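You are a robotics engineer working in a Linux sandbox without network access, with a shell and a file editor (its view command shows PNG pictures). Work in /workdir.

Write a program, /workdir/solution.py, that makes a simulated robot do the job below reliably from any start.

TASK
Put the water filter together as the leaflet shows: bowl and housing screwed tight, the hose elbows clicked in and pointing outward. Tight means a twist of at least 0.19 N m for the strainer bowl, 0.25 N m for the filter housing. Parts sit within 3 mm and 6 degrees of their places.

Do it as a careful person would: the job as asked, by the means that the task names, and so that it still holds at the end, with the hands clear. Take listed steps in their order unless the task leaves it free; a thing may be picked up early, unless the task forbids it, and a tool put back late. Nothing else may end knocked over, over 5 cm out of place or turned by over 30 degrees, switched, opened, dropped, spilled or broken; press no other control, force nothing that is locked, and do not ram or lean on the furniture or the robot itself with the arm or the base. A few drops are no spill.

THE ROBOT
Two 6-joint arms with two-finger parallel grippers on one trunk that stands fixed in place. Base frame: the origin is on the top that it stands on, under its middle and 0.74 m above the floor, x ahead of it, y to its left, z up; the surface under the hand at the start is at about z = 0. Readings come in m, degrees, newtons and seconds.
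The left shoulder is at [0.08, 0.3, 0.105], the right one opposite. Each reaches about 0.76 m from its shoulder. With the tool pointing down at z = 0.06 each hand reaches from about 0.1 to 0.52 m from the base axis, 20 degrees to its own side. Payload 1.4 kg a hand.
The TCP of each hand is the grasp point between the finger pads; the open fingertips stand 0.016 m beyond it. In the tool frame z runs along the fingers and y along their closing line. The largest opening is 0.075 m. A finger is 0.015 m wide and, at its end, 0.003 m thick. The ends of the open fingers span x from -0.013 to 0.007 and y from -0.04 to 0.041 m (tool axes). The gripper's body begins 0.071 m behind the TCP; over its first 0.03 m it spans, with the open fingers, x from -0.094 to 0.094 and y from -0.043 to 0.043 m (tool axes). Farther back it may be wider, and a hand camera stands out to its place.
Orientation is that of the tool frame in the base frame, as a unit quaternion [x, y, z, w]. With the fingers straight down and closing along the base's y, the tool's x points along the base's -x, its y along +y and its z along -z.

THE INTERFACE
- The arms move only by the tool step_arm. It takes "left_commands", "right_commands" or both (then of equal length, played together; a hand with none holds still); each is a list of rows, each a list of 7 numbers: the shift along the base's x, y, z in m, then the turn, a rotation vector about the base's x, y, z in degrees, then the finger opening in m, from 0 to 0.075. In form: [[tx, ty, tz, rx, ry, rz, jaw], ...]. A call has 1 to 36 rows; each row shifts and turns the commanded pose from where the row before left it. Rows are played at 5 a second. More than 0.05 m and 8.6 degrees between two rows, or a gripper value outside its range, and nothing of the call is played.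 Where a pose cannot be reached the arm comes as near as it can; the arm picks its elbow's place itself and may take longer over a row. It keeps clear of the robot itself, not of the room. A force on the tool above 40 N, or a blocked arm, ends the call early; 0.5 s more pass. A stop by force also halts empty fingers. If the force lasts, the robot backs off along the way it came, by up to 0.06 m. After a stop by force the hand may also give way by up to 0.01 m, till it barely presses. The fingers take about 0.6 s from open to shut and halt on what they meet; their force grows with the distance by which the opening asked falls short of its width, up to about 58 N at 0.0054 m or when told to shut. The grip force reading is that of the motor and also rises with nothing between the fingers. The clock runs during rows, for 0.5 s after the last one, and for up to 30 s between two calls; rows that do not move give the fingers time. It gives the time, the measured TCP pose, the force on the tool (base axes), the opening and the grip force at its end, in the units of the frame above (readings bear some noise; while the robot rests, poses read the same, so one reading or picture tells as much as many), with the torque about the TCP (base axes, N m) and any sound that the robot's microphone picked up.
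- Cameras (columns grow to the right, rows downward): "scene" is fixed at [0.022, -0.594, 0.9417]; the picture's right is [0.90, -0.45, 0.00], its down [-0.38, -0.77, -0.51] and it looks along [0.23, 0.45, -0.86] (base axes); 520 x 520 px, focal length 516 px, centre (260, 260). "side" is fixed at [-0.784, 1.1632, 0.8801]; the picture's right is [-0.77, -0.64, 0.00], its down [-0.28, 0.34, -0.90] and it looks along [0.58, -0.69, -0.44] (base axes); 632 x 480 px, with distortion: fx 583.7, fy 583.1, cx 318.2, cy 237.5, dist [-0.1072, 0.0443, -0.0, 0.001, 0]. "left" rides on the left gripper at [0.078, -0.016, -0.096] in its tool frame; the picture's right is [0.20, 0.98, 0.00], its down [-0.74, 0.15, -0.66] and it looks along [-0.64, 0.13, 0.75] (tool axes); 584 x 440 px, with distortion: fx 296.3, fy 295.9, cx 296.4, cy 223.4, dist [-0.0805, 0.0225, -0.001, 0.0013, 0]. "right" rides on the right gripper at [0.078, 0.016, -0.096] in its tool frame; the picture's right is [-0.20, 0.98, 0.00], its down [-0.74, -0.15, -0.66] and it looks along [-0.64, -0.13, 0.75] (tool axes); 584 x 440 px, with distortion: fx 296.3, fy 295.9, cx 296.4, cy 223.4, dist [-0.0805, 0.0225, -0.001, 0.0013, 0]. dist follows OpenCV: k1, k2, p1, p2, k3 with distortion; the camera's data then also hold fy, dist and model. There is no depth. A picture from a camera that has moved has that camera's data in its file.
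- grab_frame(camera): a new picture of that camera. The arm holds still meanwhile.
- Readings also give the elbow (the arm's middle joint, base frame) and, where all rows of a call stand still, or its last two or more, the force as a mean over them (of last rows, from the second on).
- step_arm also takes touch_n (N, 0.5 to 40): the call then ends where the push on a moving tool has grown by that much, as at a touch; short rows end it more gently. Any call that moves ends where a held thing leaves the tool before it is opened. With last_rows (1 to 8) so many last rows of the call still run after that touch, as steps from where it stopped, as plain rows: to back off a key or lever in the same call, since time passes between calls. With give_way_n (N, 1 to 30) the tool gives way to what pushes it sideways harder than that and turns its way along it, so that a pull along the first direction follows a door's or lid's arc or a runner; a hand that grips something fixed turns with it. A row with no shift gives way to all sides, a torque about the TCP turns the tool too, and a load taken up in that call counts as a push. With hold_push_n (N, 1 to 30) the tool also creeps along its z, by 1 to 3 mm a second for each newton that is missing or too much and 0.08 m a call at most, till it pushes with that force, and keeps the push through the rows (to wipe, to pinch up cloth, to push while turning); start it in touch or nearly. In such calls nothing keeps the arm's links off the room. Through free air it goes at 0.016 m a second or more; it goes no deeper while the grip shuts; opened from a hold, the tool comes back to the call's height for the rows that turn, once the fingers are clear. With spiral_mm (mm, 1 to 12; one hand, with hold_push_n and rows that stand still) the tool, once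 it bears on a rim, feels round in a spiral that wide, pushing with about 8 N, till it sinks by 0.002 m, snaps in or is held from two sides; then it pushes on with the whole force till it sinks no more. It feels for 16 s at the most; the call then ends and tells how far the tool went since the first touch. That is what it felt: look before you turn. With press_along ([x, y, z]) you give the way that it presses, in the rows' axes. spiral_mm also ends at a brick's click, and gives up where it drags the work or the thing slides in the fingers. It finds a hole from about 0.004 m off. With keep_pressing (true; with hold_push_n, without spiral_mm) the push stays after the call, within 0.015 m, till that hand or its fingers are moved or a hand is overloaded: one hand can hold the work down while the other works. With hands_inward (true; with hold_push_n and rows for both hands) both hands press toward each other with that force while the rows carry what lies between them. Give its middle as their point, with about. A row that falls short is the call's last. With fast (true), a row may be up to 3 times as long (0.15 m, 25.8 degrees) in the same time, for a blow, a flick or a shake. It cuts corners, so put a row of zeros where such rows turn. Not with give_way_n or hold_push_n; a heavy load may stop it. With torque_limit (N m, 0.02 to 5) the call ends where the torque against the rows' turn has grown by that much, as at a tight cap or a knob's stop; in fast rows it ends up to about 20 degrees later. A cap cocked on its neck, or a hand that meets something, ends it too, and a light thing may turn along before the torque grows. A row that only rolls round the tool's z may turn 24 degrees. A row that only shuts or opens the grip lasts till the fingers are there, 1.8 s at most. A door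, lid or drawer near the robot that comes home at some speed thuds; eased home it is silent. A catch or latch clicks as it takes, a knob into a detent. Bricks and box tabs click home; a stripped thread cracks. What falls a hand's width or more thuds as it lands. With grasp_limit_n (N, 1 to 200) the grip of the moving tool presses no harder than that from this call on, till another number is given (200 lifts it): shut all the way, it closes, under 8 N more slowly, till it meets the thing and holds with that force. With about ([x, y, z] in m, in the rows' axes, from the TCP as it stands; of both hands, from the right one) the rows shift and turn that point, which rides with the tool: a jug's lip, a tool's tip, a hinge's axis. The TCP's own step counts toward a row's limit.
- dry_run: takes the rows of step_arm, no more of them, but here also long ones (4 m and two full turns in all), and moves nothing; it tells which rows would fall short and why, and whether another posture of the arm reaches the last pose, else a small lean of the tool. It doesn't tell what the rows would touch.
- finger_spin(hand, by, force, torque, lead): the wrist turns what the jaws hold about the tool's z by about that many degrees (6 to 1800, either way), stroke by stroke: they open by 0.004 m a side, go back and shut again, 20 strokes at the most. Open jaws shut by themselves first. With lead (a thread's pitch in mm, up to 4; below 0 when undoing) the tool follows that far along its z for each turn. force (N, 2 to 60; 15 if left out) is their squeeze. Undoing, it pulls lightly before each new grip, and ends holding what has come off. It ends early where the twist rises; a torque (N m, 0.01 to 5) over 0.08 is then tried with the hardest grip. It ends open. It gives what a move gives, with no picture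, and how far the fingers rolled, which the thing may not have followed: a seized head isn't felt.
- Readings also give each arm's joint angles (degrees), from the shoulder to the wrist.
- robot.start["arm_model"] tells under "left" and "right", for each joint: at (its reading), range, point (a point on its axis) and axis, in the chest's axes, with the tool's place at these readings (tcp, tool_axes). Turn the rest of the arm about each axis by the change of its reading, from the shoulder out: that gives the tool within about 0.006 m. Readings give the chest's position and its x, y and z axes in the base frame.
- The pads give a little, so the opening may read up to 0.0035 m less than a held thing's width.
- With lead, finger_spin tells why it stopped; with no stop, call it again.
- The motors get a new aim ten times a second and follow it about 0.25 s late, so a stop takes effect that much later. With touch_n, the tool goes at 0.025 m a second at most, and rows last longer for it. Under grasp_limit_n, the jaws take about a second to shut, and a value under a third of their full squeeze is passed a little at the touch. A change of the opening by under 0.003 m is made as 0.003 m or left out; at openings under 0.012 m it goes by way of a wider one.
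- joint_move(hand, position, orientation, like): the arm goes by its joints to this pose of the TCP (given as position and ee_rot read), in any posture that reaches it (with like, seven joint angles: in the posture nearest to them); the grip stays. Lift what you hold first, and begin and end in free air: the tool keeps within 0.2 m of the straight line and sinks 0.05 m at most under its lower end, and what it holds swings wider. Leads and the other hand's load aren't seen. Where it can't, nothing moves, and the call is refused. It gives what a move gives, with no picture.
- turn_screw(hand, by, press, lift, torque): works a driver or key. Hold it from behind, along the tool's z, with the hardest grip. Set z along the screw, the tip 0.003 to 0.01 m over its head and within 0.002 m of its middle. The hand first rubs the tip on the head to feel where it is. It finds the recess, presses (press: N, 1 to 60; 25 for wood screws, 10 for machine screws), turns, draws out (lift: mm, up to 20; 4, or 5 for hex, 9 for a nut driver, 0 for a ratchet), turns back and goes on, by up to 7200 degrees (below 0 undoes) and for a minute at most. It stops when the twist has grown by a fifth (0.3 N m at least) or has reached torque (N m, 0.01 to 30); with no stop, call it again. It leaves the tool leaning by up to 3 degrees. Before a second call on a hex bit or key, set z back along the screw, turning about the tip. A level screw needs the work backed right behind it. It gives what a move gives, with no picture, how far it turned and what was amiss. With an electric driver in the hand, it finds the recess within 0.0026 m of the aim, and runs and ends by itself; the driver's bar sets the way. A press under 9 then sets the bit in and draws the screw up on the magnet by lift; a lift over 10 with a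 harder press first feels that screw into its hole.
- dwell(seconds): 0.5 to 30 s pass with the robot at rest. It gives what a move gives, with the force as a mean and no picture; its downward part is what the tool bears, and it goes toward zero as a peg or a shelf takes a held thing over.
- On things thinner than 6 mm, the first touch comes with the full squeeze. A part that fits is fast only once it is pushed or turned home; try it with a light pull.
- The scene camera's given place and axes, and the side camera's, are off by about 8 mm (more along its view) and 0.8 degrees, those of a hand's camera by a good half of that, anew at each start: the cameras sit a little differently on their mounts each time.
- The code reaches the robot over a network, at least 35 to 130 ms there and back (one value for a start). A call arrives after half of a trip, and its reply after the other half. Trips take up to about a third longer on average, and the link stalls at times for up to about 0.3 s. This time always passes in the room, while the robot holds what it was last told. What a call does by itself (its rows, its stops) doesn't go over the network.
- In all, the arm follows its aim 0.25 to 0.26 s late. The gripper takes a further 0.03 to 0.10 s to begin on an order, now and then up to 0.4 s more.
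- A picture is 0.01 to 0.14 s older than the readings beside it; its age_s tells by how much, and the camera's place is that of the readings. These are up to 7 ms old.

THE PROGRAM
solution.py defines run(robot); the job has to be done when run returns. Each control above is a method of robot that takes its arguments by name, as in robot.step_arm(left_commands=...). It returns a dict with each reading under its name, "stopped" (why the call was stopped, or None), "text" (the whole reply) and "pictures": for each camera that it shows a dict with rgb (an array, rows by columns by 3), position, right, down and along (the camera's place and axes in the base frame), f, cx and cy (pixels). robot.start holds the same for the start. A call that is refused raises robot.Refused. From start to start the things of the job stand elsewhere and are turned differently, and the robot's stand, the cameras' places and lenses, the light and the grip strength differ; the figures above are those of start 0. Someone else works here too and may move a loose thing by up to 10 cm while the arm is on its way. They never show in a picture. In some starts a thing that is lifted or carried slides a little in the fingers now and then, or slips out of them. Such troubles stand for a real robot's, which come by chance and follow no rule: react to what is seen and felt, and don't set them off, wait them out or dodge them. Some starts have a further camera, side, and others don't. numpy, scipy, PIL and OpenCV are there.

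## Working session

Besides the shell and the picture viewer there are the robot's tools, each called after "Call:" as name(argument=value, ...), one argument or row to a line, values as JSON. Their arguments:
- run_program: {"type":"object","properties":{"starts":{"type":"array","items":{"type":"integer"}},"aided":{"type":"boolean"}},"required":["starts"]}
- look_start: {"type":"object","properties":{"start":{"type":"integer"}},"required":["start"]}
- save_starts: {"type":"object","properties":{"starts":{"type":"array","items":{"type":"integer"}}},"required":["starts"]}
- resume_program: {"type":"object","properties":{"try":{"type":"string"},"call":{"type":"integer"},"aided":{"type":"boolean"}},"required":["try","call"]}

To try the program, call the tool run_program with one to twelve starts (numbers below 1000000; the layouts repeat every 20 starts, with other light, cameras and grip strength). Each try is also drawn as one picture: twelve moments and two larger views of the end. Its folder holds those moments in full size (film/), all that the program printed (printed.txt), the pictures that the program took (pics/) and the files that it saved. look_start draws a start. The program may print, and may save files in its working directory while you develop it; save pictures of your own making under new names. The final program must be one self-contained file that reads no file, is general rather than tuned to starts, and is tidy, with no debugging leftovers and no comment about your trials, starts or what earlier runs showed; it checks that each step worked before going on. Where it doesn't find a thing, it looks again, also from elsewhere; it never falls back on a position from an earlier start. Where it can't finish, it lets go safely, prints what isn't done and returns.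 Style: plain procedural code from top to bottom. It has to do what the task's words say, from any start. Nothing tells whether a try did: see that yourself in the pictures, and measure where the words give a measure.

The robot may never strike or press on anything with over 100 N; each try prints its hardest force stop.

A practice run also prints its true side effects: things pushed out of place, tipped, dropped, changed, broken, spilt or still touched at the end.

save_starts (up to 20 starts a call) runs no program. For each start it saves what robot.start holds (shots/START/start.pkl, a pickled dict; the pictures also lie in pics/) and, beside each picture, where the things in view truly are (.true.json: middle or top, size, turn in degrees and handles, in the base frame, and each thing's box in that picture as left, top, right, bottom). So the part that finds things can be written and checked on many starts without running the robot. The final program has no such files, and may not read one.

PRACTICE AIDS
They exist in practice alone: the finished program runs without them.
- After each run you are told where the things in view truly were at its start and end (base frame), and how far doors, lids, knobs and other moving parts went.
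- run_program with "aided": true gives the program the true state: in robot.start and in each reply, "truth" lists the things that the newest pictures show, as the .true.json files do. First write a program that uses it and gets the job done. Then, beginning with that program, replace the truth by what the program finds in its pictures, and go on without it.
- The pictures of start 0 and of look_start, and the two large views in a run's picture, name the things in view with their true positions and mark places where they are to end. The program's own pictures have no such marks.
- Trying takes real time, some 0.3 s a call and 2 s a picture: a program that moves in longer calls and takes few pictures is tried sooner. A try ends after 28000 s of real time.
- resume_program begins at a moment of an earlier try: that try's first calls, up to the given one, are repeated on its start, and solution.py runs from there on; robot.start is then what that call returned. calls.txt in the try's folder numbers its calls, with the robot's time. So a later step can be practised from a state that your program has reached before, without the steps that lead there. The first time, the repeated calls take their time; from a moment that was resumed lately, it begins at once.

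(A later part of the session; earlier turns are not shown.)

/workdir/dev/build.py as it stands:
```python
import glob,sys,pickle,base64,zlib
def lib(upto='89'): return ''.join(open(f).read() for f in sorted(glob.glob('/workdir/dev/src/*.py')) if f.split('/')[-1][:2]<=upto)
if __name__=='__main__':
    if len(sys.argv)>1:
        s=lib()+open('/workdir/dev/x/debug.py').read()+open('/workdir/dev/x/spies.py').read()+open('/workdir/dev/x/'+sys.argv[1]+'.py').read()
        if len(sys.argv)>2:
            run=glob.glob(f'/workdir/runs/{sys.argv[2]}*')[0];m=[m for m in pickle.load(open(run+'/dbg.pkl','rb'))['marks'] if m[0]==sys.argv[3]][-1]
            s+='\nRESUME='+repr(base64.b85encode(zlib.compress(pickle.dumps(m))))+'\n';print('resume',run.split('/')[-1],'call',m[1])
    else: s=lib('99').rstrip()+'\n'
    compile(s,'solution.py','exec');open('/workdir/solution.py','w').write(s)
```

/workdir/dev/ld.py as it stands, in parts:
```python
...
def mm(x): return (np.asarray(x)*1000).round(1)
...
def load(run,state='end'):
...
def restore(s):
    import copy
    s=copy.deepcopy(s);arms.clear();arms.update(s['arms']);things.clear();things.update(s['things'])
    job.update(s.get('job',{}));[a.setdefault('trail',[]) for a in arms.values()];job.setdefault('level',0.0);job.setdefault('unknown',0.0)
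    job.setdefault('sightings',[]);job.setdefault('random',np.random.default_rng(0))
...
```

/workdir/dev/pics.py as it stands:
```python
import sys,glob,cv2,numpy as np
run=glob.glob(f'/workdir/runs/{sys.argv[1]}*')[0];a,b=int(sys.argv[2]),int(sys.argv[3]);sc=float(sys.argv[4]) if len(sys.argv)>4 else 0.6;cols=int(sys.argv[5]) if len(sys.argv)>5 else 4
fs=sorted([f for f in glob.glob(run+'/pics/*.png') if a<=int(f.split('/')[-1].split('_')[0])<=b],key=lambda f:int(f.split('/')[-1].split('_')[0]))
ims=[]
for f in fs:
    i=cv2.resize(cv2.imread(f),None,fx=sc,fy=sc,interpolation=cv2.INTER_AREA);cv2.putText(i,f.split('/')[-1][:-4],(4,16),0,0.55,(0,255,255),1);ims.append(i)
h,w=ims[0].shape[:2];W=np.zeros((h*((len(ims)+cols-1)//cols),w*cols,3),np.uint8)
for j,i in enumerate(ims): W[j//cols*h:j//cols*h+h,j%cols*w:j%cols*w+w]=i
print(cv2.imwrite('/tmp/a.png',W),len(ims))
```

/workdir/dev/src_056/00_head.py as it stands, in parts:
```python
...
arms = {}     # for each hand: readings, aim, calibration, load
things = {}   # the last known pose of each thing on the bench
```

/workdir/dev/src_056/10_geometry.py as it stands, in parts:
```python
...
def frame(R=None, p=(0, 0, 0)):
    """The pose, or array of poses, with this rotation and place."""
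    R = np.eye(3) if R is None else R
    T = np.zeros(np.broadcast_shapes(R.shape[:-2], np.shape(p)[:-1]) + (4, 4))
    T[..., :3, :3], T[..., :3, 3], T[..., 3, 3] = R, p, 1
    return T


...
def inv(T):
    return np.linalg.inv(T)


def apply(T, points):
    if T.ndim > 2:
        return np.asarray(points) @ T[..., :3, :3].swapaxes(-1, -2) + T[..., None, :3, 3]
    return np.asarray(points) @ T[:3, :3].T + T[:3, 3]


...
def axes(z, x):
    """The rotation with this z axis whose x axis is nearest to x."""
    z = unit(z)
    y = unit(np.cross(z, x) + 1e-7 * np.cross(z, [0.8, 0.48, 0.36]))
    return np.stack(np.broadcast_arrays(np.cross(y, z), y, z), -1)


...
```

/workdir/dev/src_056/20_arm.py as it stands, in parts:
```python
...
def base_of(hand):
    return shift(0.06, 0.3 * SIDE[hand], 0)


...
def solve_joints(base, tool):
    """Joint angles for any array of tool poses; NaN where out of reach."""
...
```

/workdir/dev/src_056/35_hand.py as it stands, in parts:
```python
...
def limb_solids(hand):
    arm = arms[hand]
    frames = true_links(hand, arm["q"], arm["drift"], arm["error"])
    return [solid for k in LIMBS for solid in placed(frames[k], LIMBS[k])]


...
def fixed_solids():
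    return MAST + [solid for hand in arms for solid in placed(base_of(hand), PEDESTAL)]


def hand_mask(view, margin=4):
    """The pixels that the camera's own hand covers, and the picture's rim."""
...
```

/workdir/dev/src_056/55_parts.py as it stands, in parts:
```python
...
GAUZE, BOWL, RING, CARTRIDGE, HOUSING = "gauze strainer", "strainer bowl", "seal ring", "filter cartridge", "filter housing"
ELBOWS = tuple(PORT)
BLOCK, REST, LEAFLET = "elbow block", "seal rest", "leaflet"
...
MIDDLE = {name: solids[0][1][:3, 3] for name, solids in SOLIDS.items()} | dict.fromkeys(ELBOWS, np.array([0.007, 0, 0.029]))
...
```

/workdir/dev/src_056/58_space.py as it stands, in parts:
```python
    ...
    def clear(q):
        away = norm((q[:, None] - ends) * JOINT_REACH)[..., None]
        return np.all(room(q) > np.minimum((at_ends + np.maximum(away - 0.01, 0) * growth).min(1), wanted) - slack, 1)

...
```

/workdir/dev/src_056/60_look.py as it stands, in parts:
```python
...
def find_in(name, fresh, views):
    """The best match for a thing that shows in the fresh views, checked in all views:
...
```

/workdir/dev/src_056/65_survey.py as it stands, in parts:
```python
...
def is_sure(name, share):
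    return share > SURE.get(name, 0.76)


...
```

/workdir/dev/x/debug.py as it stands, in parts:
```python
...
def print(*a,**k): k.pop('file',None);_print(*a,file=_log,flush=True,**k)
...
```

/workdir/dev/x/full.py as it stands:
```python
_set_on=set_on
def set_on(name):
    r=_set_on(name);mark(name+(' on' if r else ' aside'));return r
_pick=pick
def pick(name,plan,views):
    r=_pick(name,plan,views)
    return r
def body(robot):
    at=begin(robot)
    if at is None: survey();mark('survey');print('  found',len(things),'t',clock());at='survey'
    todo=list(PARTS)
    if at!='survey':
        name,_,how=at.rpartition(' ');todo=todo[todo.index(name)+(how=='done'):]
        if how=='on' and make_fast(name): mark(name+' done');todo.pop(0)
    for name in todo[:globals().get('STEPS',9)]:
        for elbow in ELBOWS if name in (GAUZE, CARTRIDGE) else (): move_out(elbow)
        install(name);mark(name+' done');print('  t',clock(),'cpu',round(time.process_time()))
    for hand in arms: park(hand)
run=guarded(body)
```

```bash
cd /workdir/dev; ls ../runs/065_start439/pics | grep png | sort -n | tr '\n' ' '; echo; ls ../runs/065_start426/pics | grep png | sort -n | tail -22 | tr '\n' ' '; python3 pics.py 065_start426 940 9999 0.6 4 && cp /tmp/a.png /tmp/b.png; python3 pics.py 065_start439 1 9999 0.42 8; cat src/65_survey.py
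```

```text
000_left.png 000_right.png 000_scene.png 000_side.png 007_right.png 012_right.png 016_right.png 019_right.png 022_right.png 026_right.png 029_right.png 031_right.png 034_right.png 036_right.png 039_right.png 047_left.png 051_left.png 054_left.png 058_left.png 060_left.png 063_left.png 065_left.png 068_left.png 070_left.png 073_left.png 077_left.png 081_left.png 085_left.png 089_right.png 091_right.png 095_left.png 098_right.png 102_left.png 104_left.png 108_right.png 111_right.png 114_left.png 118_right.png 121_left.png 125_right.png 127_right.png 131_left.png 134_right.png 138_right.png 141_left.png 144_left.png 146_left.png 148_left.png 152_right.png 155_left.png 157_left.png 162_left.png 172_left.png 175_right.png 186_left.png 188_right.png 208_left.png 211_left.png 214_right.png 216_right.png 220_right.png 222_right.png 224_right.png 226_right.png 228_right.png 230_right.png 233_right.png 236_right.png 238_right.png 241_left.png 245_right.png 247_right.png 249_right.png 251_right.png 254_left.png 258_right.png 
833_left.png 834_right.png 850_left.png 852_left.png 873_left.png 875_left.png 877_left.png 879_left.png 882_left.png 902_left.png 904_left.png 912_right.png 920_right.png 922_left.png 931_right.png 934_left.png 944_right.png 945_left.png 957_right.png 959_right.png 986_right.png 988_right.png True 6
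True 72
# ---------------------------------------------------------------- getting to know the bench

SIGHTINGS_PER_ARM = 11
SURE = {BOWL: 0.62, LEAFLET: 0.5, REST: 0.55, BLOCK: 0.6}   # the share of a thing's edges that have to fit
BEYOND_DOUBT = 0.81


class Unfinished(Exception):
    """A step that can't be done."""


def require(condition, trouble):
    if not condition:
        raise Unfinished(trouble)


def is_sure(name, share):
    return share > SURE.get(name, 0.76)


def weights_about(place, radius):
    return np.exp(-norm((CELLS - place)[:, :2] / radius) ** 2) + 1e-3


def note_head(view, sure=True):
    """Improves the calibration if the view shows the head."""
    seen = sight_head(view, screens_in(view, ("head",)), sure)
    if seen is not None:
        calibrate()
    return seen


def find_head(views):
    for _ in range(3):
        unseen = weights_about([0.3, 0, 0], 0.25)
        for _ in range(8):
            view = look_further(unseen)
            if view is not None:
                views.append(view)
                if note_head(view, sure=False) is not None:
                    return
    raise Unfinished("the filter head was not found")


def learn_arm(hand, views):
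    """Looks at the head from many postures, so that the calibration can tell the arm's errors."""
    def postures():
        return np.array([s["q"] for s in job["sightings"] if s["hand"] == hand]).reshape(-1, 6)

    def unlike(hand, q, eyes):
        return 0.8 * norm((q[:, None] - np.vstack([postures(), tried])) * [1.2, 1, 1, 1, 1, 0.6]).min(1)

    tried = [arms[hand]["aim"]]
    for _ in range(2 * SIGHTINGS_PER_ARM):
        points = apply(things["head"], [[x, y, HEAD_TOP] for x in np.linspace(-0.14, 0.14, 8) for y in (-0.03, 0.03)])
        view = look_at([hand], points, (0.18, 0.3), (38, 89), bonus=unlike if len(postures()) else None, without=("head",))
        if view is not None:
            views.append(view)
            tried.append(view["q"])
            note_head(view, sure=len(postures()) > 5)
        if len(postures()) >= SIGHTINGS_PER_ARM:
            break
    require(len(postures()) > SIGHTINGS_PER_ARM / 2, f"the {hand} camera gets no good view of the filter head")
    park(hand)


def cover(unseen, views, count):
    """Adds views until the cells that have weight have been seen. Returns the new ones."""
    fresh = []
    while len(fresh) < count and (unseen > 0).sum() > 0.02 * len(CELLS):
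        view = look_further(unseen)
        if view is None or view["gain"] < 4:
            break
        fresh.append(view)
    views += fresh
    return fresh


def survey():
    """Calibrates both arms and finds all things on the bench. What is missed may have been moved, so old views are dropped."""
    views = []
    for hand in arms:
        park(hand)
    find_head(views)
    for hand in sorted(arms, key=lambda hand: hand != views[-1]["hand"]):
        learn_arm(hand, views)
    wanted = [LEAFLET, HOUSING, RING, REST, BLOCK, *ELBOWS, CARTRIDGE, GAUZE, BOWL]
    for attempt in range(4):
        cover(1.0 * (IN_FRONT | (attempt > 0)), views, 14)
        for name in list(wanted):
            share, pose, count = find_in(name, views, views)
            if is_sure(name, share + 0.03 * attempt) and (count > 1 or attempt > 1):
                things[name] = pose
                wanted.remove(name)
        if not wanted:
            break
        del views[:-12]
    for hand in arms:
        park(hand)
    job["unknown"] = 0.0 if LEAFLET in things else job["unknown"]
```

View /tmp/a.png

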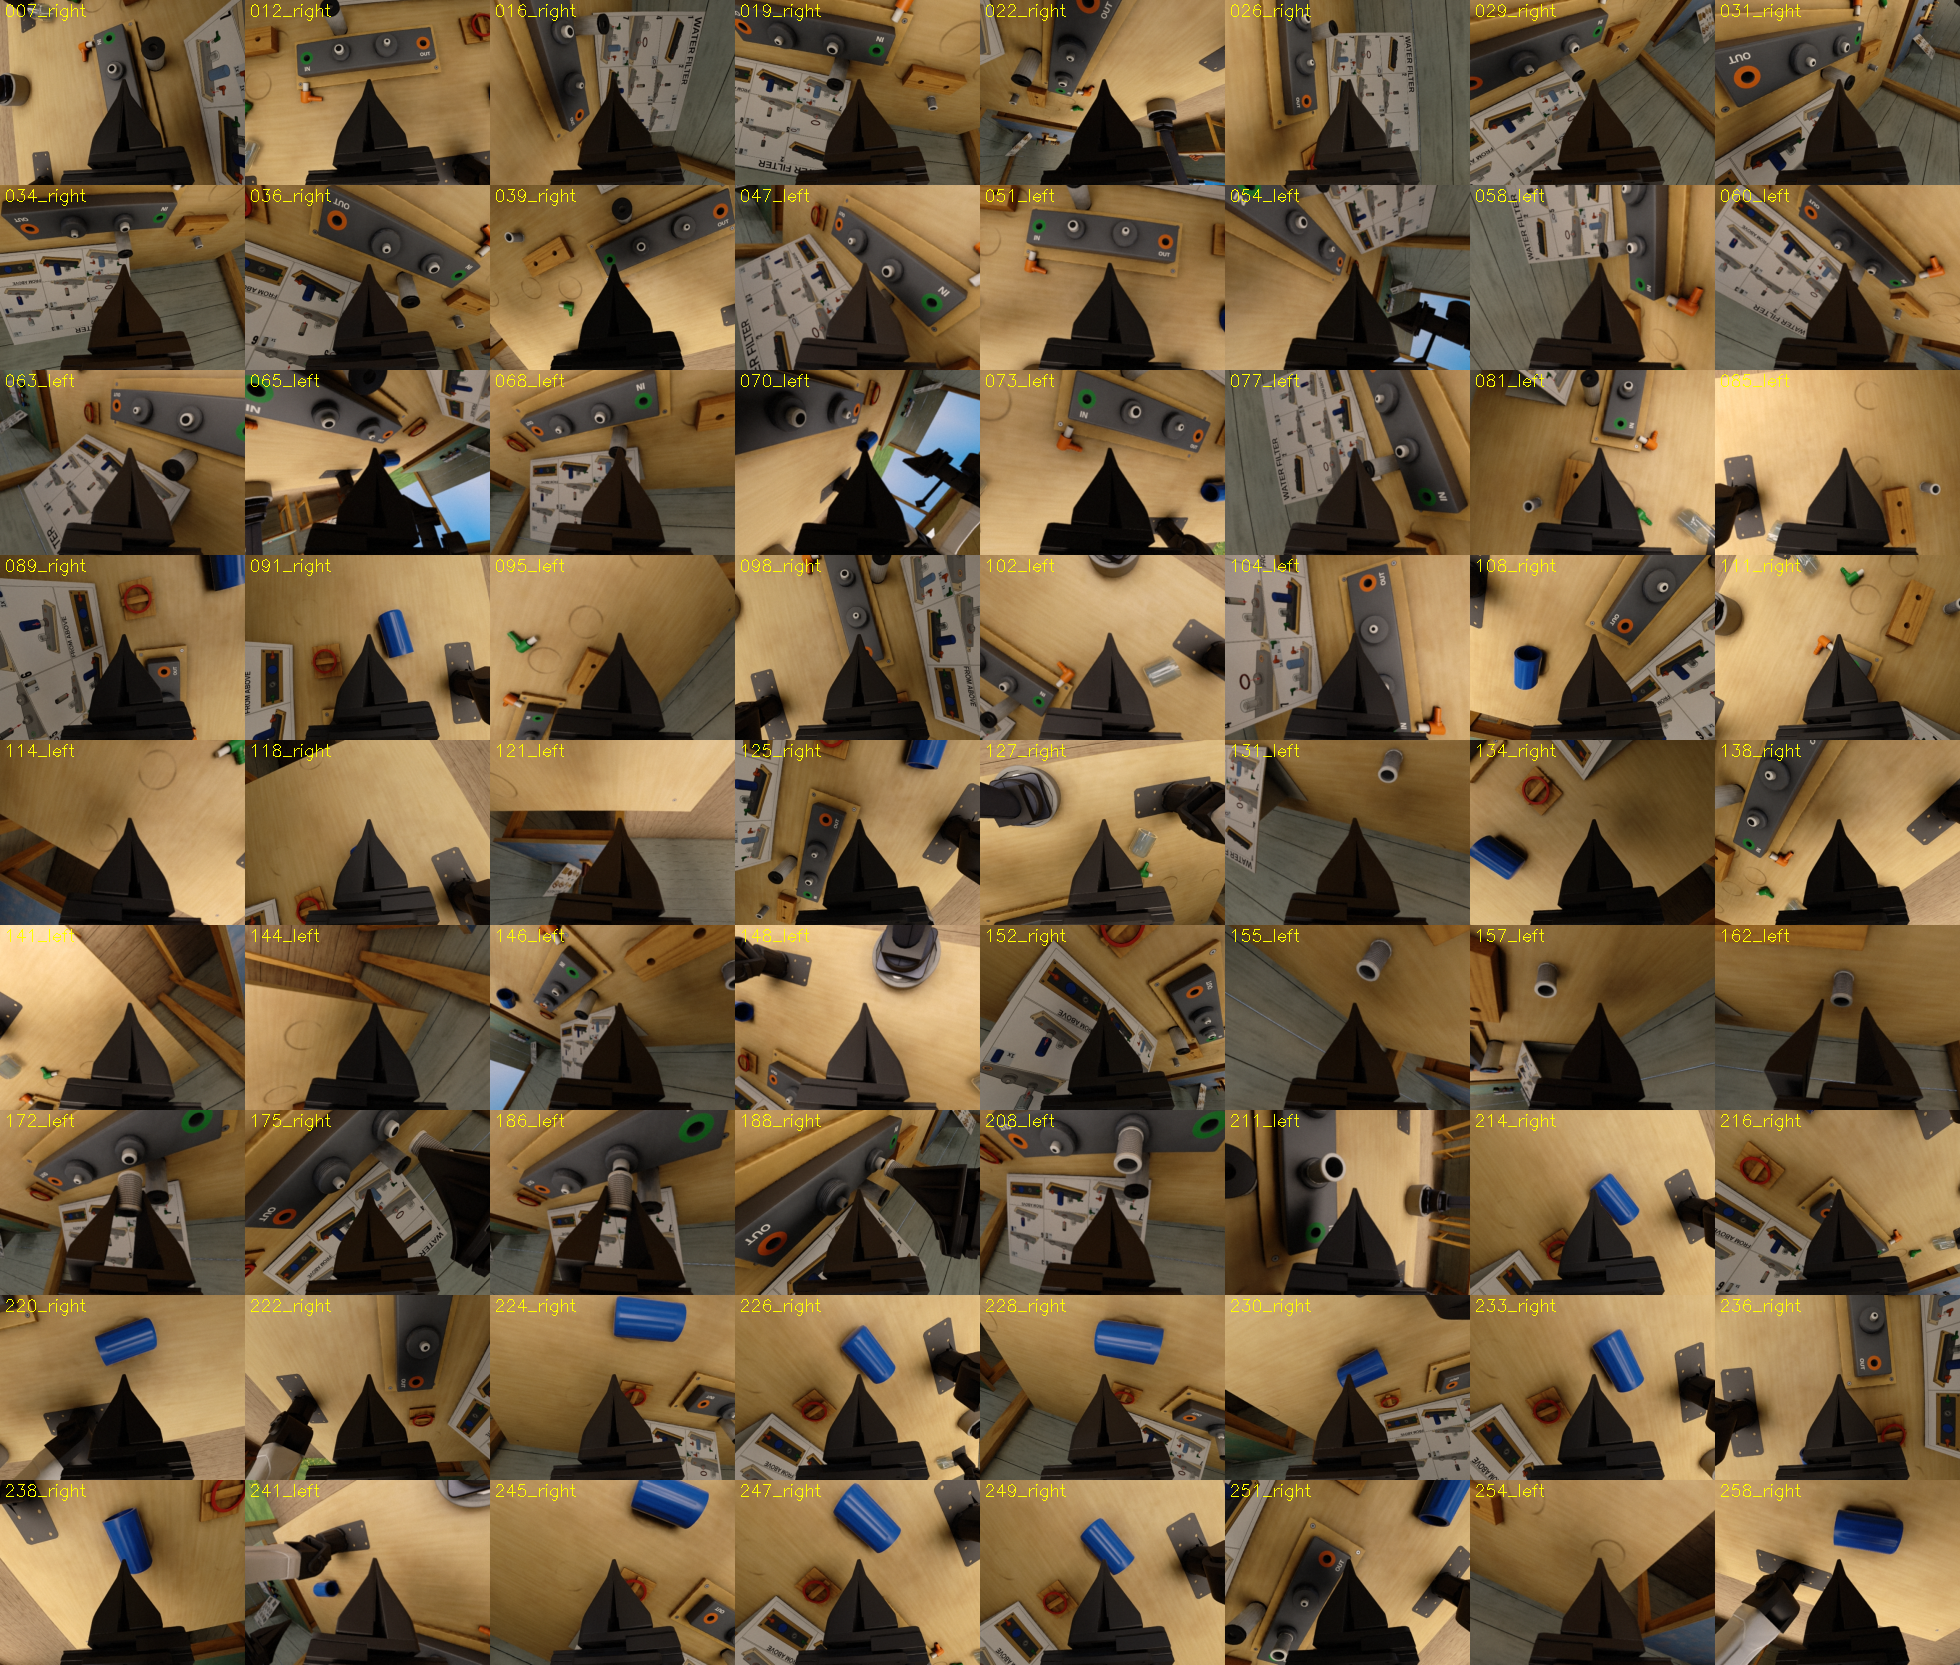

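View /tmp/b.png

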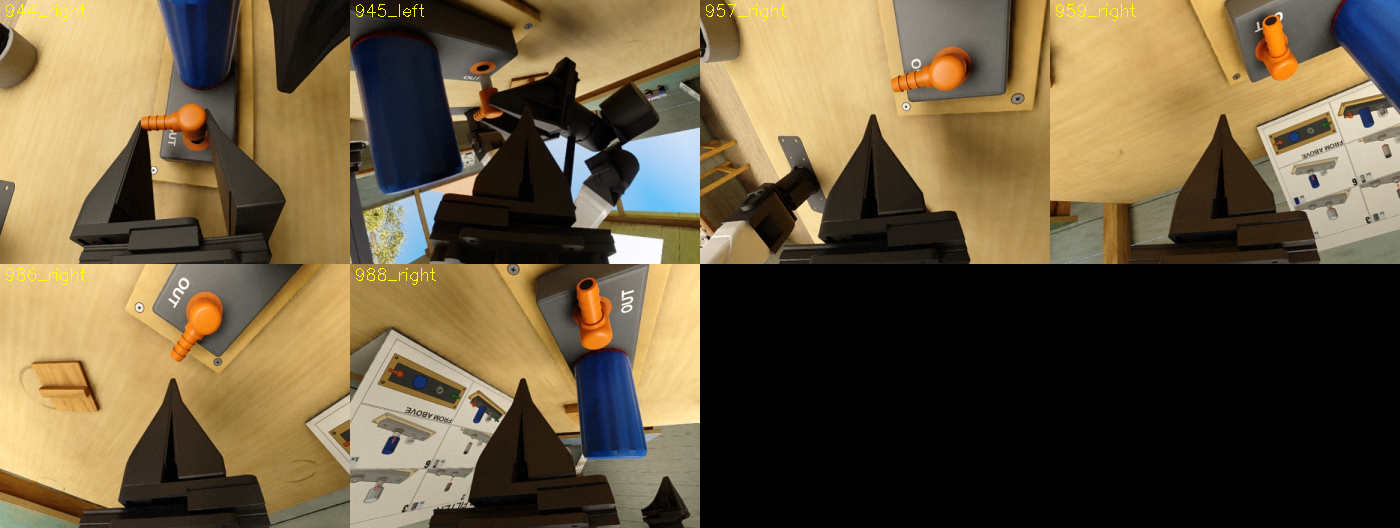

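```bash
cd /workdir/dev; python3 pics.py 065_start426 873 879 0.7 4 && cp /tmp/a.png /tmp/b.png; (echo "STEPS=2"; cat x/full.py) > x/two.py; python3 build.py two; cat src/30_vision.py
```

```text
True 4
# ---------------------------------------------------------------- pictures and edges
# An outline is an array with a row for each point on a thing's visible edges:
# place, direction of the edge, outward direction, and the mix of log colours
# that is greater inside than outside.

GREEN, RED, BLUE = (-1, 1, 0), (1, -1, 0), (-0.7, -0.3, 1)
WHITE, GREY, WOODY = (0, 0, 1), (-1, 0, 1), (1, 0, -1)
LIGHT, DARK = (0.33, 0.33, 0.33), (-0.33, -0.33, -0.33)
LENS_LIMIT = 2.2


def pixels(view, points):
    """Where points, given in the camera's axes, fall in the picture."""
    k1, k2, p1, p2 = view["dist"][:4]
    z = np.maximum(points[..., 2], 1e-3)
    x, y = points[..., 0] / z, points[..., 1] / z
    r2 = np.minimum(x * x + y * y, LENS_LIMIT)
    k = 1 + k1 * r2 + k2 * r2 * r2
    return np.stack([view["f"] * (x * k + 2 * p1 * x * y + p2 * (r2 + 2 * x * x)) + view["cx"],
                     view["fy"] * (y * k + p1 * (r2 + 2 * y * y) + 2 * p2 * x * y) + view["cy"]], -1)


def rays(view, uv):
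    """Directions, in the camera's axes, in which these pixels look."""
    K = np.array([[view["f"], 0, view["cx"]], [0, view["fy"], view["cy"]], [0, 0, 1]])
    flat = cv2.undistortPoints(np.array(uv, float).reshape(-1, 1, 2), K, view["dist"])[:, 0]
    return unit(np.c_[flat, np.ones(len(flat))])


def on_level(view, uv, height):
    """Where these pixels meet the level of that height."""
    camera = camera_of(view)
    way = rays(view, uv) @ camera[:3, :3].T
    return camera[:3, 3] + way * ((height - camera[2, 3]) / np.minimum(way[:, 2], -0.02))[:, None]


def camera_of(view, error=None):
    hand = view["hand"]
    error = arms[hand]["error"] if error is None else error
    return true_links(hand, view["q"], view["drift"], error)[-1] @ arms[hand]["mount"] @ small(error[MOUNT])


def lookup(image, uv, beyond):
    """The image's values at these pixels."""
    u, v = np.clip(np.rint(np.moveaxis(uv, -1, 0)), -1, 1e4).astype(int)
    height, width = image.shape[:2]
    inside = (u >= 0) & (u < width) & (v >= 0) & (v < height)
    values = image[np.clip(v, 0, height - 1), np.clip(u, 0, width - 1)]
    values[~inside] = beyond
    return values


def reduced(view, factor):
    """The view with a smaller picture."""
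    rgb = cv2.resize(view["rgb"], None, fx=factor, fy=factor, interpolation=cv2.INTER_AREA)
    mask = cv2.resize(view["mask"].astype(np.uint8), rgb.shape[1::-1], interpolation=cv2.INTER_NEAREST) > 0
    return dict(view, rgb=rgb, mask=mask, f=view["f"] * factor, fy=view["fy"] * factor,
                cx=(view["cx"] + 0.5) * factor - 0.5, cy=(view["cy"] + 0.5) * factor - 0.5)


def colours(view):
    """Log brightness, and log redness and blueness against the bench's wood."""
    if "colours" not in view:
        logs = np.log(cv2.GaussianBlur(view["rgb"].astype(np.float32), (0, 0), 0.9) + 8)
        maps = np.dstack([logs[..., 1], logs[..., 0] - logs[..., 1], logs[..., 2] - logs[..., 1]])
        sample = maps[::6, ::6][~view["mask"][::6, ::6]]
        woody = (sample[:, 1] > 0) & (sample[:, 1] < 0.5) & (sample[:, 2] < -0.25) & (sample[:, 2] > -1)
        if woody.sum() > 150:
            arms[view["hand"]]["wood"] = np.median(sample[woody], 0)
        view["colours"] = maps - arms[view["hand"]].get("wood", np.array([4.9, 0.22, -0.52], np.float32))
    return np.moveaxis(view["colours"], -1, 0)


def blobs(mask, least):
    """The connected patches of a mask, as arrays of pixels, largest first."""
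    count, labels, stats, _ = cv2.connectedComponentsWithStats(mask.astype(np.uint8))
    found = []
    for k in sorted(range(1, count), key=lambda k: -stats[k, 4]):
        x, y, w, h, area = stats[k]
        if area >= least:
            found.append(np.argwhere(labels[y:y + h, x:x + w] == k)[:, ::-1] + [x, y])
    return found


def edge_rows(places, along, outward, tone):
    rows = np.empty((len(places), 12))
    rows[:, 0:3], rows[:, 3:6], rows[:, 6:9], rows[:, 9:12] = places, along, outward, tone
    return rows


def circle(x, y, z, radius, tone, count=32):
    a = np.arange(count) * 2 * math.pi / count
    out = np.c_[np.cos(a), np.sin(a), np.zeros(count)]
    return edge_rows(out * radius + [x, y, z], np.cross(UP, out), out, tone)


def segment(start, end, outward, tone, count):
    start, end = np.array(start, float), np.array(end, float)
    return edge_rows(start + (end - start) * ((np.arange(count) + 0.5) / count)[:, None], unit(end - start), outward, tone)


def facing(rows, eye):
    """Above zero where an edge's outward direction is toward the eye."""
    return (unit(eye - rows[:, :3]) * rows[:, 6:9]).sum(1)


def flanks(x, y, low, high, radius, tone, eye, count=8):
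    """The two lines that bound an upright cylinder."""
    away = math.hypot(eye[0] - x, eye[1] - y)
    if away < 1.5 * radius or away < 0.15 * abs(eye[2] - high):
        return np.zeros((0, 12))
    lines = []
    for side in (-1, 1):
        a = math.atan2(eye[1] - y, eye[0] - x) + side * math.acos(radius / away)
        out = np.array([math.cos(a), math.sin(a), 0])
        lines.append(segment(out * radius + [x, y, low], out * radius + [x, y, high], out, tone, count))
    return np.vstack(lines)


def lathe(profile, tone, eye, spacing=0.003):
    """The silhouette of a convex round thing. profile lists radius and height from its
    bottom to its top; an end is left out where the radius is given as negative."""
    profile = np.array(profile, float)
    radii, heights = abs(profile[:, 0]), profile[:, 1]
    faces = np.vstack([[0, -1], unit(np.c_[np.diff(heights), -np.diff(radii)]), [0, 1]])
    rows = []
    for k, (radius, z) in enumerate(zip(radii, heights)):
        if profile[k, 0] > 0:
            ring = circle(0, 0, z, radius, tone, int(np.clip(2 * math.pi * radius / spacing, 20, 56)))
            sight = eye - ring[:, :3]
            below, above = (ring[:, 6:9] * out + UP * up for out, up in faces[k:k + 2])
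            ring[:, 6:9] = unit(below + above)
            rows.append(ring[(sight * below).sum(1) * (sight * above).sum(1) < 0])
        if k and z - heights[k - 1] > 0.006:
            rows.append(flanks(0, 0, heights[k - 1], z, (radius + radii[k - 1]) / 2, tone, eye,
                               int(np.clip((z - heights[k - 1]) / spacing, 5, 20))))
    return np.vstack(rows)


def box_outline(solid, tone, eye, spacing):
    """The silhouette of a box."""
    _, pose, half = solid
    eye, rows, axis = apply(inv(pose), eye), [], np.eye(3)
    for k in range(3):
        for a in (axis[k - 1], -axis[k - 1]):
            for b in (axis[k - 2], -axis[k - 2]):
                middle, along = (a + b) * half, axis[k] * half * 0.94
                if ((eye - middle) @ a) * ((eye - middle) @ b) < 0 and half[k] > spacing:
                    rows.append(segment(middle - along, middle + along, unit(a + b), tone, int(2 * half[k] / spacing)))
    return moved(pose, np.vstack(rows + [np.zeros((0, 12))]))


def unhidden(rows, eye, solids):
    return rows[~hidden(rows[:, :3], eye, solids, MM)]


def moved(T, rows):
    return np.c_[apply(T, rows[:, :3]), rows[:, 3:6] @ T[:3, :3].T, rows[:, 6:9] @ T[:3, :3].T, rows[:, 9:]]


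def seek_edges(rgb, uv, normal, tone, reach):
    """How far along each normal the edge lies, in pixels, and how strong it is.
    White in the shade may be darker than what is behind it."""
    steps = np.arange(-reach - 3, reach + 3.01, 0.5)
    grid = uv[:, None] + steps[None, :, None] * normal[:, None]
    beside = (normal[:, ::-1] * [0.8, -0.8])[:, None]
    profile = sum(cv2.remap(rgb, (grid + k * beside).astype(np.float32), None, cv2.INTER_LINEAR,
                            borderMode=cv2.BORDER_REPLICATE).astype(np.float32) for k in (-1, 0, 1)) / 3
    change = np.log((profile[:, 4:-8] + 12) / (profile[:, 8:-4] + 12))
    drop = np.einsum("nsc,nc->ns", change, tone)
    drop = np.where((tone == WHITE).all(1)[:, None], np.maximum(drop, 0.45 * norm(change)), drop)
    best = np.argmax(drop * np.exp(-0.5 * (steps[6:-6] / (reach + 1)) ** 2), 1)
    row = np.arange(len(best))
    window = profile[row[:, None], best[:, None] + np.arange(1, 12)]
    inside, outside = window[:, :2].mean(1), window[:, -2:].mean(1)
    contrast = inside - outside
    share = np.einsum("nsc,nc->ns", window[:, 2:-2] - outside[:, None], contrast) / ((contrast ** 2).sum(1)[:, None] + 1e-6)
    return steps[best + 6] + 0.5 * (np.clip(share, -0.2, 1.2).sum(1) - 3.5), drop[row, best]


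def project_edges(view, seen, rows):
    """The pixels of edges, their outward normals there, and how far they move along
    these as the thing shifts along its axes."""
    points = apply(seen, rows[:, :3])
    uv = pixels(view, points)
    slope = np.stack([pixels(view, points + 1e-6 * seen[:3, k]) - uv for k in range(3)], -1) / 1e-6
    normal = unit(np.einsum("nik,nk->ni", slope, rows[:, 3:6]))[:, ::-1] * [1, -1]
    pull = np.einsum("ni,nik->nk", normal, slope)
    sign = np.where((pull * rows[:, 6:9]).sum(1) < 0, -1, 1)[:, None]
    return uv, normal * sign, pull * sign


def match_edges(view, seen, outline, reach, screens=()):
    """Compares a thing's outline with the picture. seen is its pose in the camera's
    axes, screens are solids in those axes that may hide it. Returns the edges' offsets,
    their change with the pose, their normals, whether each was found, and their tones."""
    rows = outline(inv(seen)[:3, 3])
    points = apply(seen, rows[:, :3])
    keep = (points[:, 2] > 0.03) & ~lookup(view["mask"], pixels(view, points), True)
    keep[keep] = ~hidden(points[keep], np.zeros(3), screens, MM)
    rows = rows[keep]
    uv, normal, pull = project_edges(view, seen, rows)
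    offset, strength = seek_edges(view["rgb"], uv, normal, rows[:, 9:], reach) if len(rows) else (np.zeros(0),) * 2
    return offset, np.c_[pull, np.cross(rows[:, :3], pull)], normal, strength > 0.07, rows[:, 9:]


def fit_pose(pose, prior, outline, sights, reaches=(8, 5, 3, 2), tolerance=0.9):
    """Moves a thing from pose until its outline lies on the edges in all sights (view,
    camera pose, screens, how many pixels that camera may be off). prior is the information
    matrix that ties it to where it began. Blur may widen or narrow all edges of one tone.
    Returns the pose, the edges' information, the share of edges that fit, and their number."""
    start, edge_noise, blur = pose, 0.8, 0.3
    backs = [inv(sight[1]) for sight in sights]
    screens = [in_the_way(placed(back, sight[2]), apply(back @ pose, outline(inv(back @ pose)[:3, 3])[:, :3]))
               for back, sight in zip(backs, sights)]
    slid = np.zeros((len(sights), 2))
    for reach in reaches:
        found = [match_edges(dict(view, cx=view["cx"] + du, cy=view["cy"] + dv), back @ pose, outline, reach, solids)
                 for (view, *_), (du, dv), back, solids in zip(sights, slid, backs, screens)]
        offset, slope, normal, good, tones = (np.concatenate(x) for x in zip(*found))
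        which = np.repeat(np.eye(len(sights)), [len(x[0]) for x in found], 0)
        kinds = tones @ [1, 3.1, 9.7]
        slope = np.c_[slope, which * normal[:, :1], which * normal[:, 1:], kinds[:, None] == np.unique(kinds)]
        slack = np.r_[np.ones(6), [sight[3] + 1e-3 for sight in sights] * 2, [blur] * len(np.unique(kinds))]
        ties, drawn = np.diag(1 / slack ** 2), np.zeros(len(slack))
        ties[:6, :6], drawn[:6 + slid.size] = prior, np.r_[difference(start, pose), slid.T.ravel()]
        step = 0 * drawn
        for scale in (1.0, 0.5, 0.3, 0.2, 0.2):
            width = scale * reach * tolerance + 0.1
            weight = good / (1 + ((offset - slope @ step) / width) ** 2) ** 2 / edge_noise ** 2
            info = slope.T @ (slope * weight[:, None]) + ties
            step = np.linalg.solve(info, slope.T @ (weight * offset) - ties @ drawn)
        pose, slid = pose @ small(step), slid + step[6:6 + slid.size].reshape(2, -1).T
    fits = int((good & (abs(offset - slope @ step) < tolerance)).sum())
    return pose, np.linalg.inv(np.linalg.inv(info)[:6, :6]) - prior, fits / max(len(offset), 1), fits


def in_the_way(solids, points):
    """Those of the solids, in a camera's axes, that hide or nearly hide some of the points."""
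    return [solid for solid in solids if hidden(points[::3], np.zeros(3), [solid], 0.015).any()]


def spread(place, turn, pose=np.eye(4)):
    """An information matrix for a thing from standard deviations along and about the
    axes of a frame in which it has this pose."""
    R = pose[:3, :3]
    J = np.block([[R, np.cross(np.eye(3), pose[:3, 3]) @ R], [np.zeros((3, 3)), R]])
    return J.T @ np.diag(1 / np.r_[np.broadcast_to(place, 3), np.broadcast_to(turn, 3)] ** 2) @ J
```

Call:
run_program(
  starts=[439],
  aided=true,
)

```text
start 439: the program ran to its end; ended at 928 s after 326 calls; force stops 0; side effects: none; picture: runs/066_start439/film.png
truly, at the start (base frame, m): gauze strainer middle [0.514, 0.246, 0.02], turned 43.0 degrees; seal ring middle [0.389, -0.386, 0.02], turned 92.0 degrees; filter cartridge middle [0.429, -0.045, 0.04], turned -87.0 degrees; strainer bowl middle [0.151, 0.206, 0.024], turned -38.0 degrees; filter housing middle [0.22, -0.431, 0.029], turned -80.0 degrees; hose elbow middle [0.26, 0.227, 0.008], turned -31.0 degrees; hose elbow middle [0.278, 0.033, 0.013], turned -101.0 degrees; elbow block middle [0.425, 0.19, 0.013], turned -90.0 degrees; seal rest middle [0.389, -0.386, 0.009], turned -88.0 degrees; filter leaflet middle [0.584, -0.23, 0.133], turned -93.0 degrees
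truly, at the end (base frame, m): gauze strainer middle [0.35, -0.053, 0.074], turned 10.0 degrees; seal ring middle [0.389, -0.386, 0.02], turned 92.0 degrees; filter cartridge middle [0.429, -0.045, 0.04], turned -87.0 degrees; strainer bowl middle [0.35, -0.052, 0.071], turned 150.0 degrees; filter housing middle [0.22, -0.431, 0.029], turned -80.0 degrees; hose elbow middle [0.26, 0.227, 0.008], turned -31.0 degrees; hose elbow middle [0.278, 0.033, 0.013], turned -101.0 degrees; seal rest middle [0.389, -0.386, 0.009], turned -88.0 degrees; elbow block middle [0.425, 0.19, 0.013], turned -90.0 degrees; filter leaflet middle [0.584, -0.23, 0.133], turned -93.0 degrees
```

View /tmp/b.png

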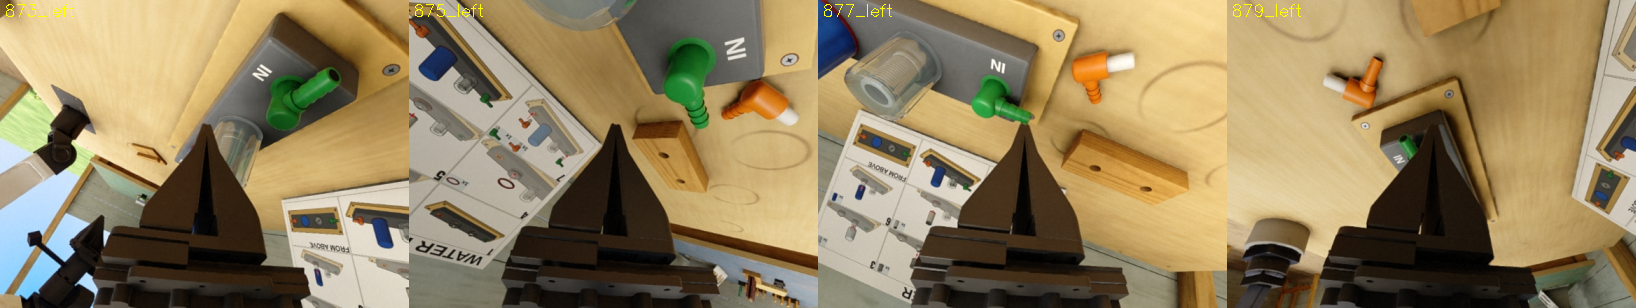

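```bash
cd /workdir/dev; head -12 ../runs/066_start439/log.txt | cut -c1-200; cat ../runs/065_start439/pics/102_left.json; cat > t80.py <<'E'
from ld import *
def unaided(run,cal):
    D=pickle.load(open(glob.glob(f'/workdir/runs/{cal}*')[0]+'/dbg.pkl','rb'));m=D['marks'][0];restore(m[2])
    b=np.ones((440,584),bool);b[4:-4,4:-4]=False
    for h in arms: arms[h]['lens']=dict(m[3][h],border=b)
    V=[]
    for f in sorted(glob.glob(f'/workdir/runs/{run}*/pics/*.png')):
        n,h=os.path.basename(f)[:-4].split('_')
        if n=='000': continue
        j=json.load(open(f[:-3]+'json'));cam=frame(axes(np.array(j['along']),np.array(j['right'])),j['position'])
        q=solve_joints(base_of(h),cam@inv(arms[h]['mount']));old=arms[h]['q'];arms[h]['q']=q
        v=dict(arms[h]['lens'],rgb=cv2.imread(f)[:,:,::-1].copy(),hand=h,q=q,drift=np.zeros(6),gap=0.0,robot=fixed_solids()+limb_solids(h),n=int(n));v['mask']=hand_mask(v);V.append(v);arms[h]['q']=old
    return V
if __name__=='__main__':
    V=unaided('065_start439','066_start439');true=dict(things);things.clear();things['head']=true['head']
    wanted = [LEAFLET, HOUSING, RING, REST, BLOCK, *ELBOWS, CARTRIDGE, GAUZE, BOWL]
    a=[v for v in V if v['n']<=152];n1=len(a)-14
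    for attempt,views in enumerate((a[:n1],a[n1-12:])):
        print([v['n'] for v in views])
        for name in list(wanted):
            share,pose,count=find_in(name,views,views)
            print(name,round(share,2),count,None if pose is None else mm(apply(pose,MIDDLE[name])),mm(apply(true[name],MIDDLE[name])))
            if is_sure(name, share + 0.03 * attempt) and (count > 1 or attempt > 1): things[name]=pose;wanted.remove(name)
E
python3 t80.py
```

```text
  find_in filter housing 0.83/1
  find_in gauze strainer 0.31/3
  find_in strainer bowl 0.61/3
== mark survey call 121 view 45
  found 11 t 443.7
  plan_for gauze strainer left merit 0.87 lean -24 w26
  close_on True gap 24.8 force 10.0
  measure_load True views [48, 49] vs nominal [-0.   0.4  1.1] [ 0.5 -0.8  0. ]
  measure_load True views [50, 51] vs nominal [-0.5  0.1  0.8] [ 0.5 -0.6 -0. ]
  sink [][-0.2 -0.6 -0. ]
  bring_down True at [-0.2 -0.6 -0. ]
== mark gauze strainer on call 159 view 52
{"position": [0.1288, 0.0966, 0.281], "right": [-0.537, 0.8407, -0.0689], "down": [0.8337, 0.5414, 0.1088], "along": [0.1288, 0.0011, -0.9917], "f": 296.3, "cx": 296.4, "cy": 223.4, "fy": 295.9, "dist": [-0.0805, 0.0225, -0.001, 0.0013, 0], "model": "radial", "age_s": 0.026}[7, 12, 16, 19, 22, 26, 29, 31, 34, 36, 39, 47, 51, 54, 58, 60, 63, 65, 68, 70, 73, 77, 81, 85, 89, 91, 95, 98, 102, 104, 108]
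leaflet 0.96 3 [ 471.3 -246.7    0.1] [ 470.9 -246.7    0.5]
filter housing 0.88 3 [ 187.7 -438.    25.3] [ 189.2 -435.7   26.2]
seal ring 0.93 3 [ 361.2 -402.7   19.8] [ 362.9 -401.3   18.4]
seal rest 0.76 3 [ 361.8 -402.     4. ] [ 362.2 -402.9    4.1]
elbow block 0.96 3 [426.7 172.4  12.9] [427.4 173.   13. ]
green elbow 0.92 2 [268.  209.3   8. ] [268.2 210.9   7.8]
orange elbow 0.94 3 [270.   30.6  11.4] [269.   30.2  11.2]
filter cartridge 0.91 3 [420.3 -62.9  40.6] [420.1 -63.4  39.3]
gauze strainer 0.35 3 [160.2 198.9  25.1] [521.7 223.   18.5]
strainer bowl 0.68 3 [153.6 206.3  24.1] [153.5 202.8  24. ]
[70, 73, 77, 81, 85, 89, 91, 95, 98, 102, 104, 108, 111, 114, 118, 121, 125, 127, 131, 134, 138, 141, 144, 146, 148, 152]
gauze strainer 0.95 3 [520.  221.9  20.2] [521.7 223.   18.5]
```

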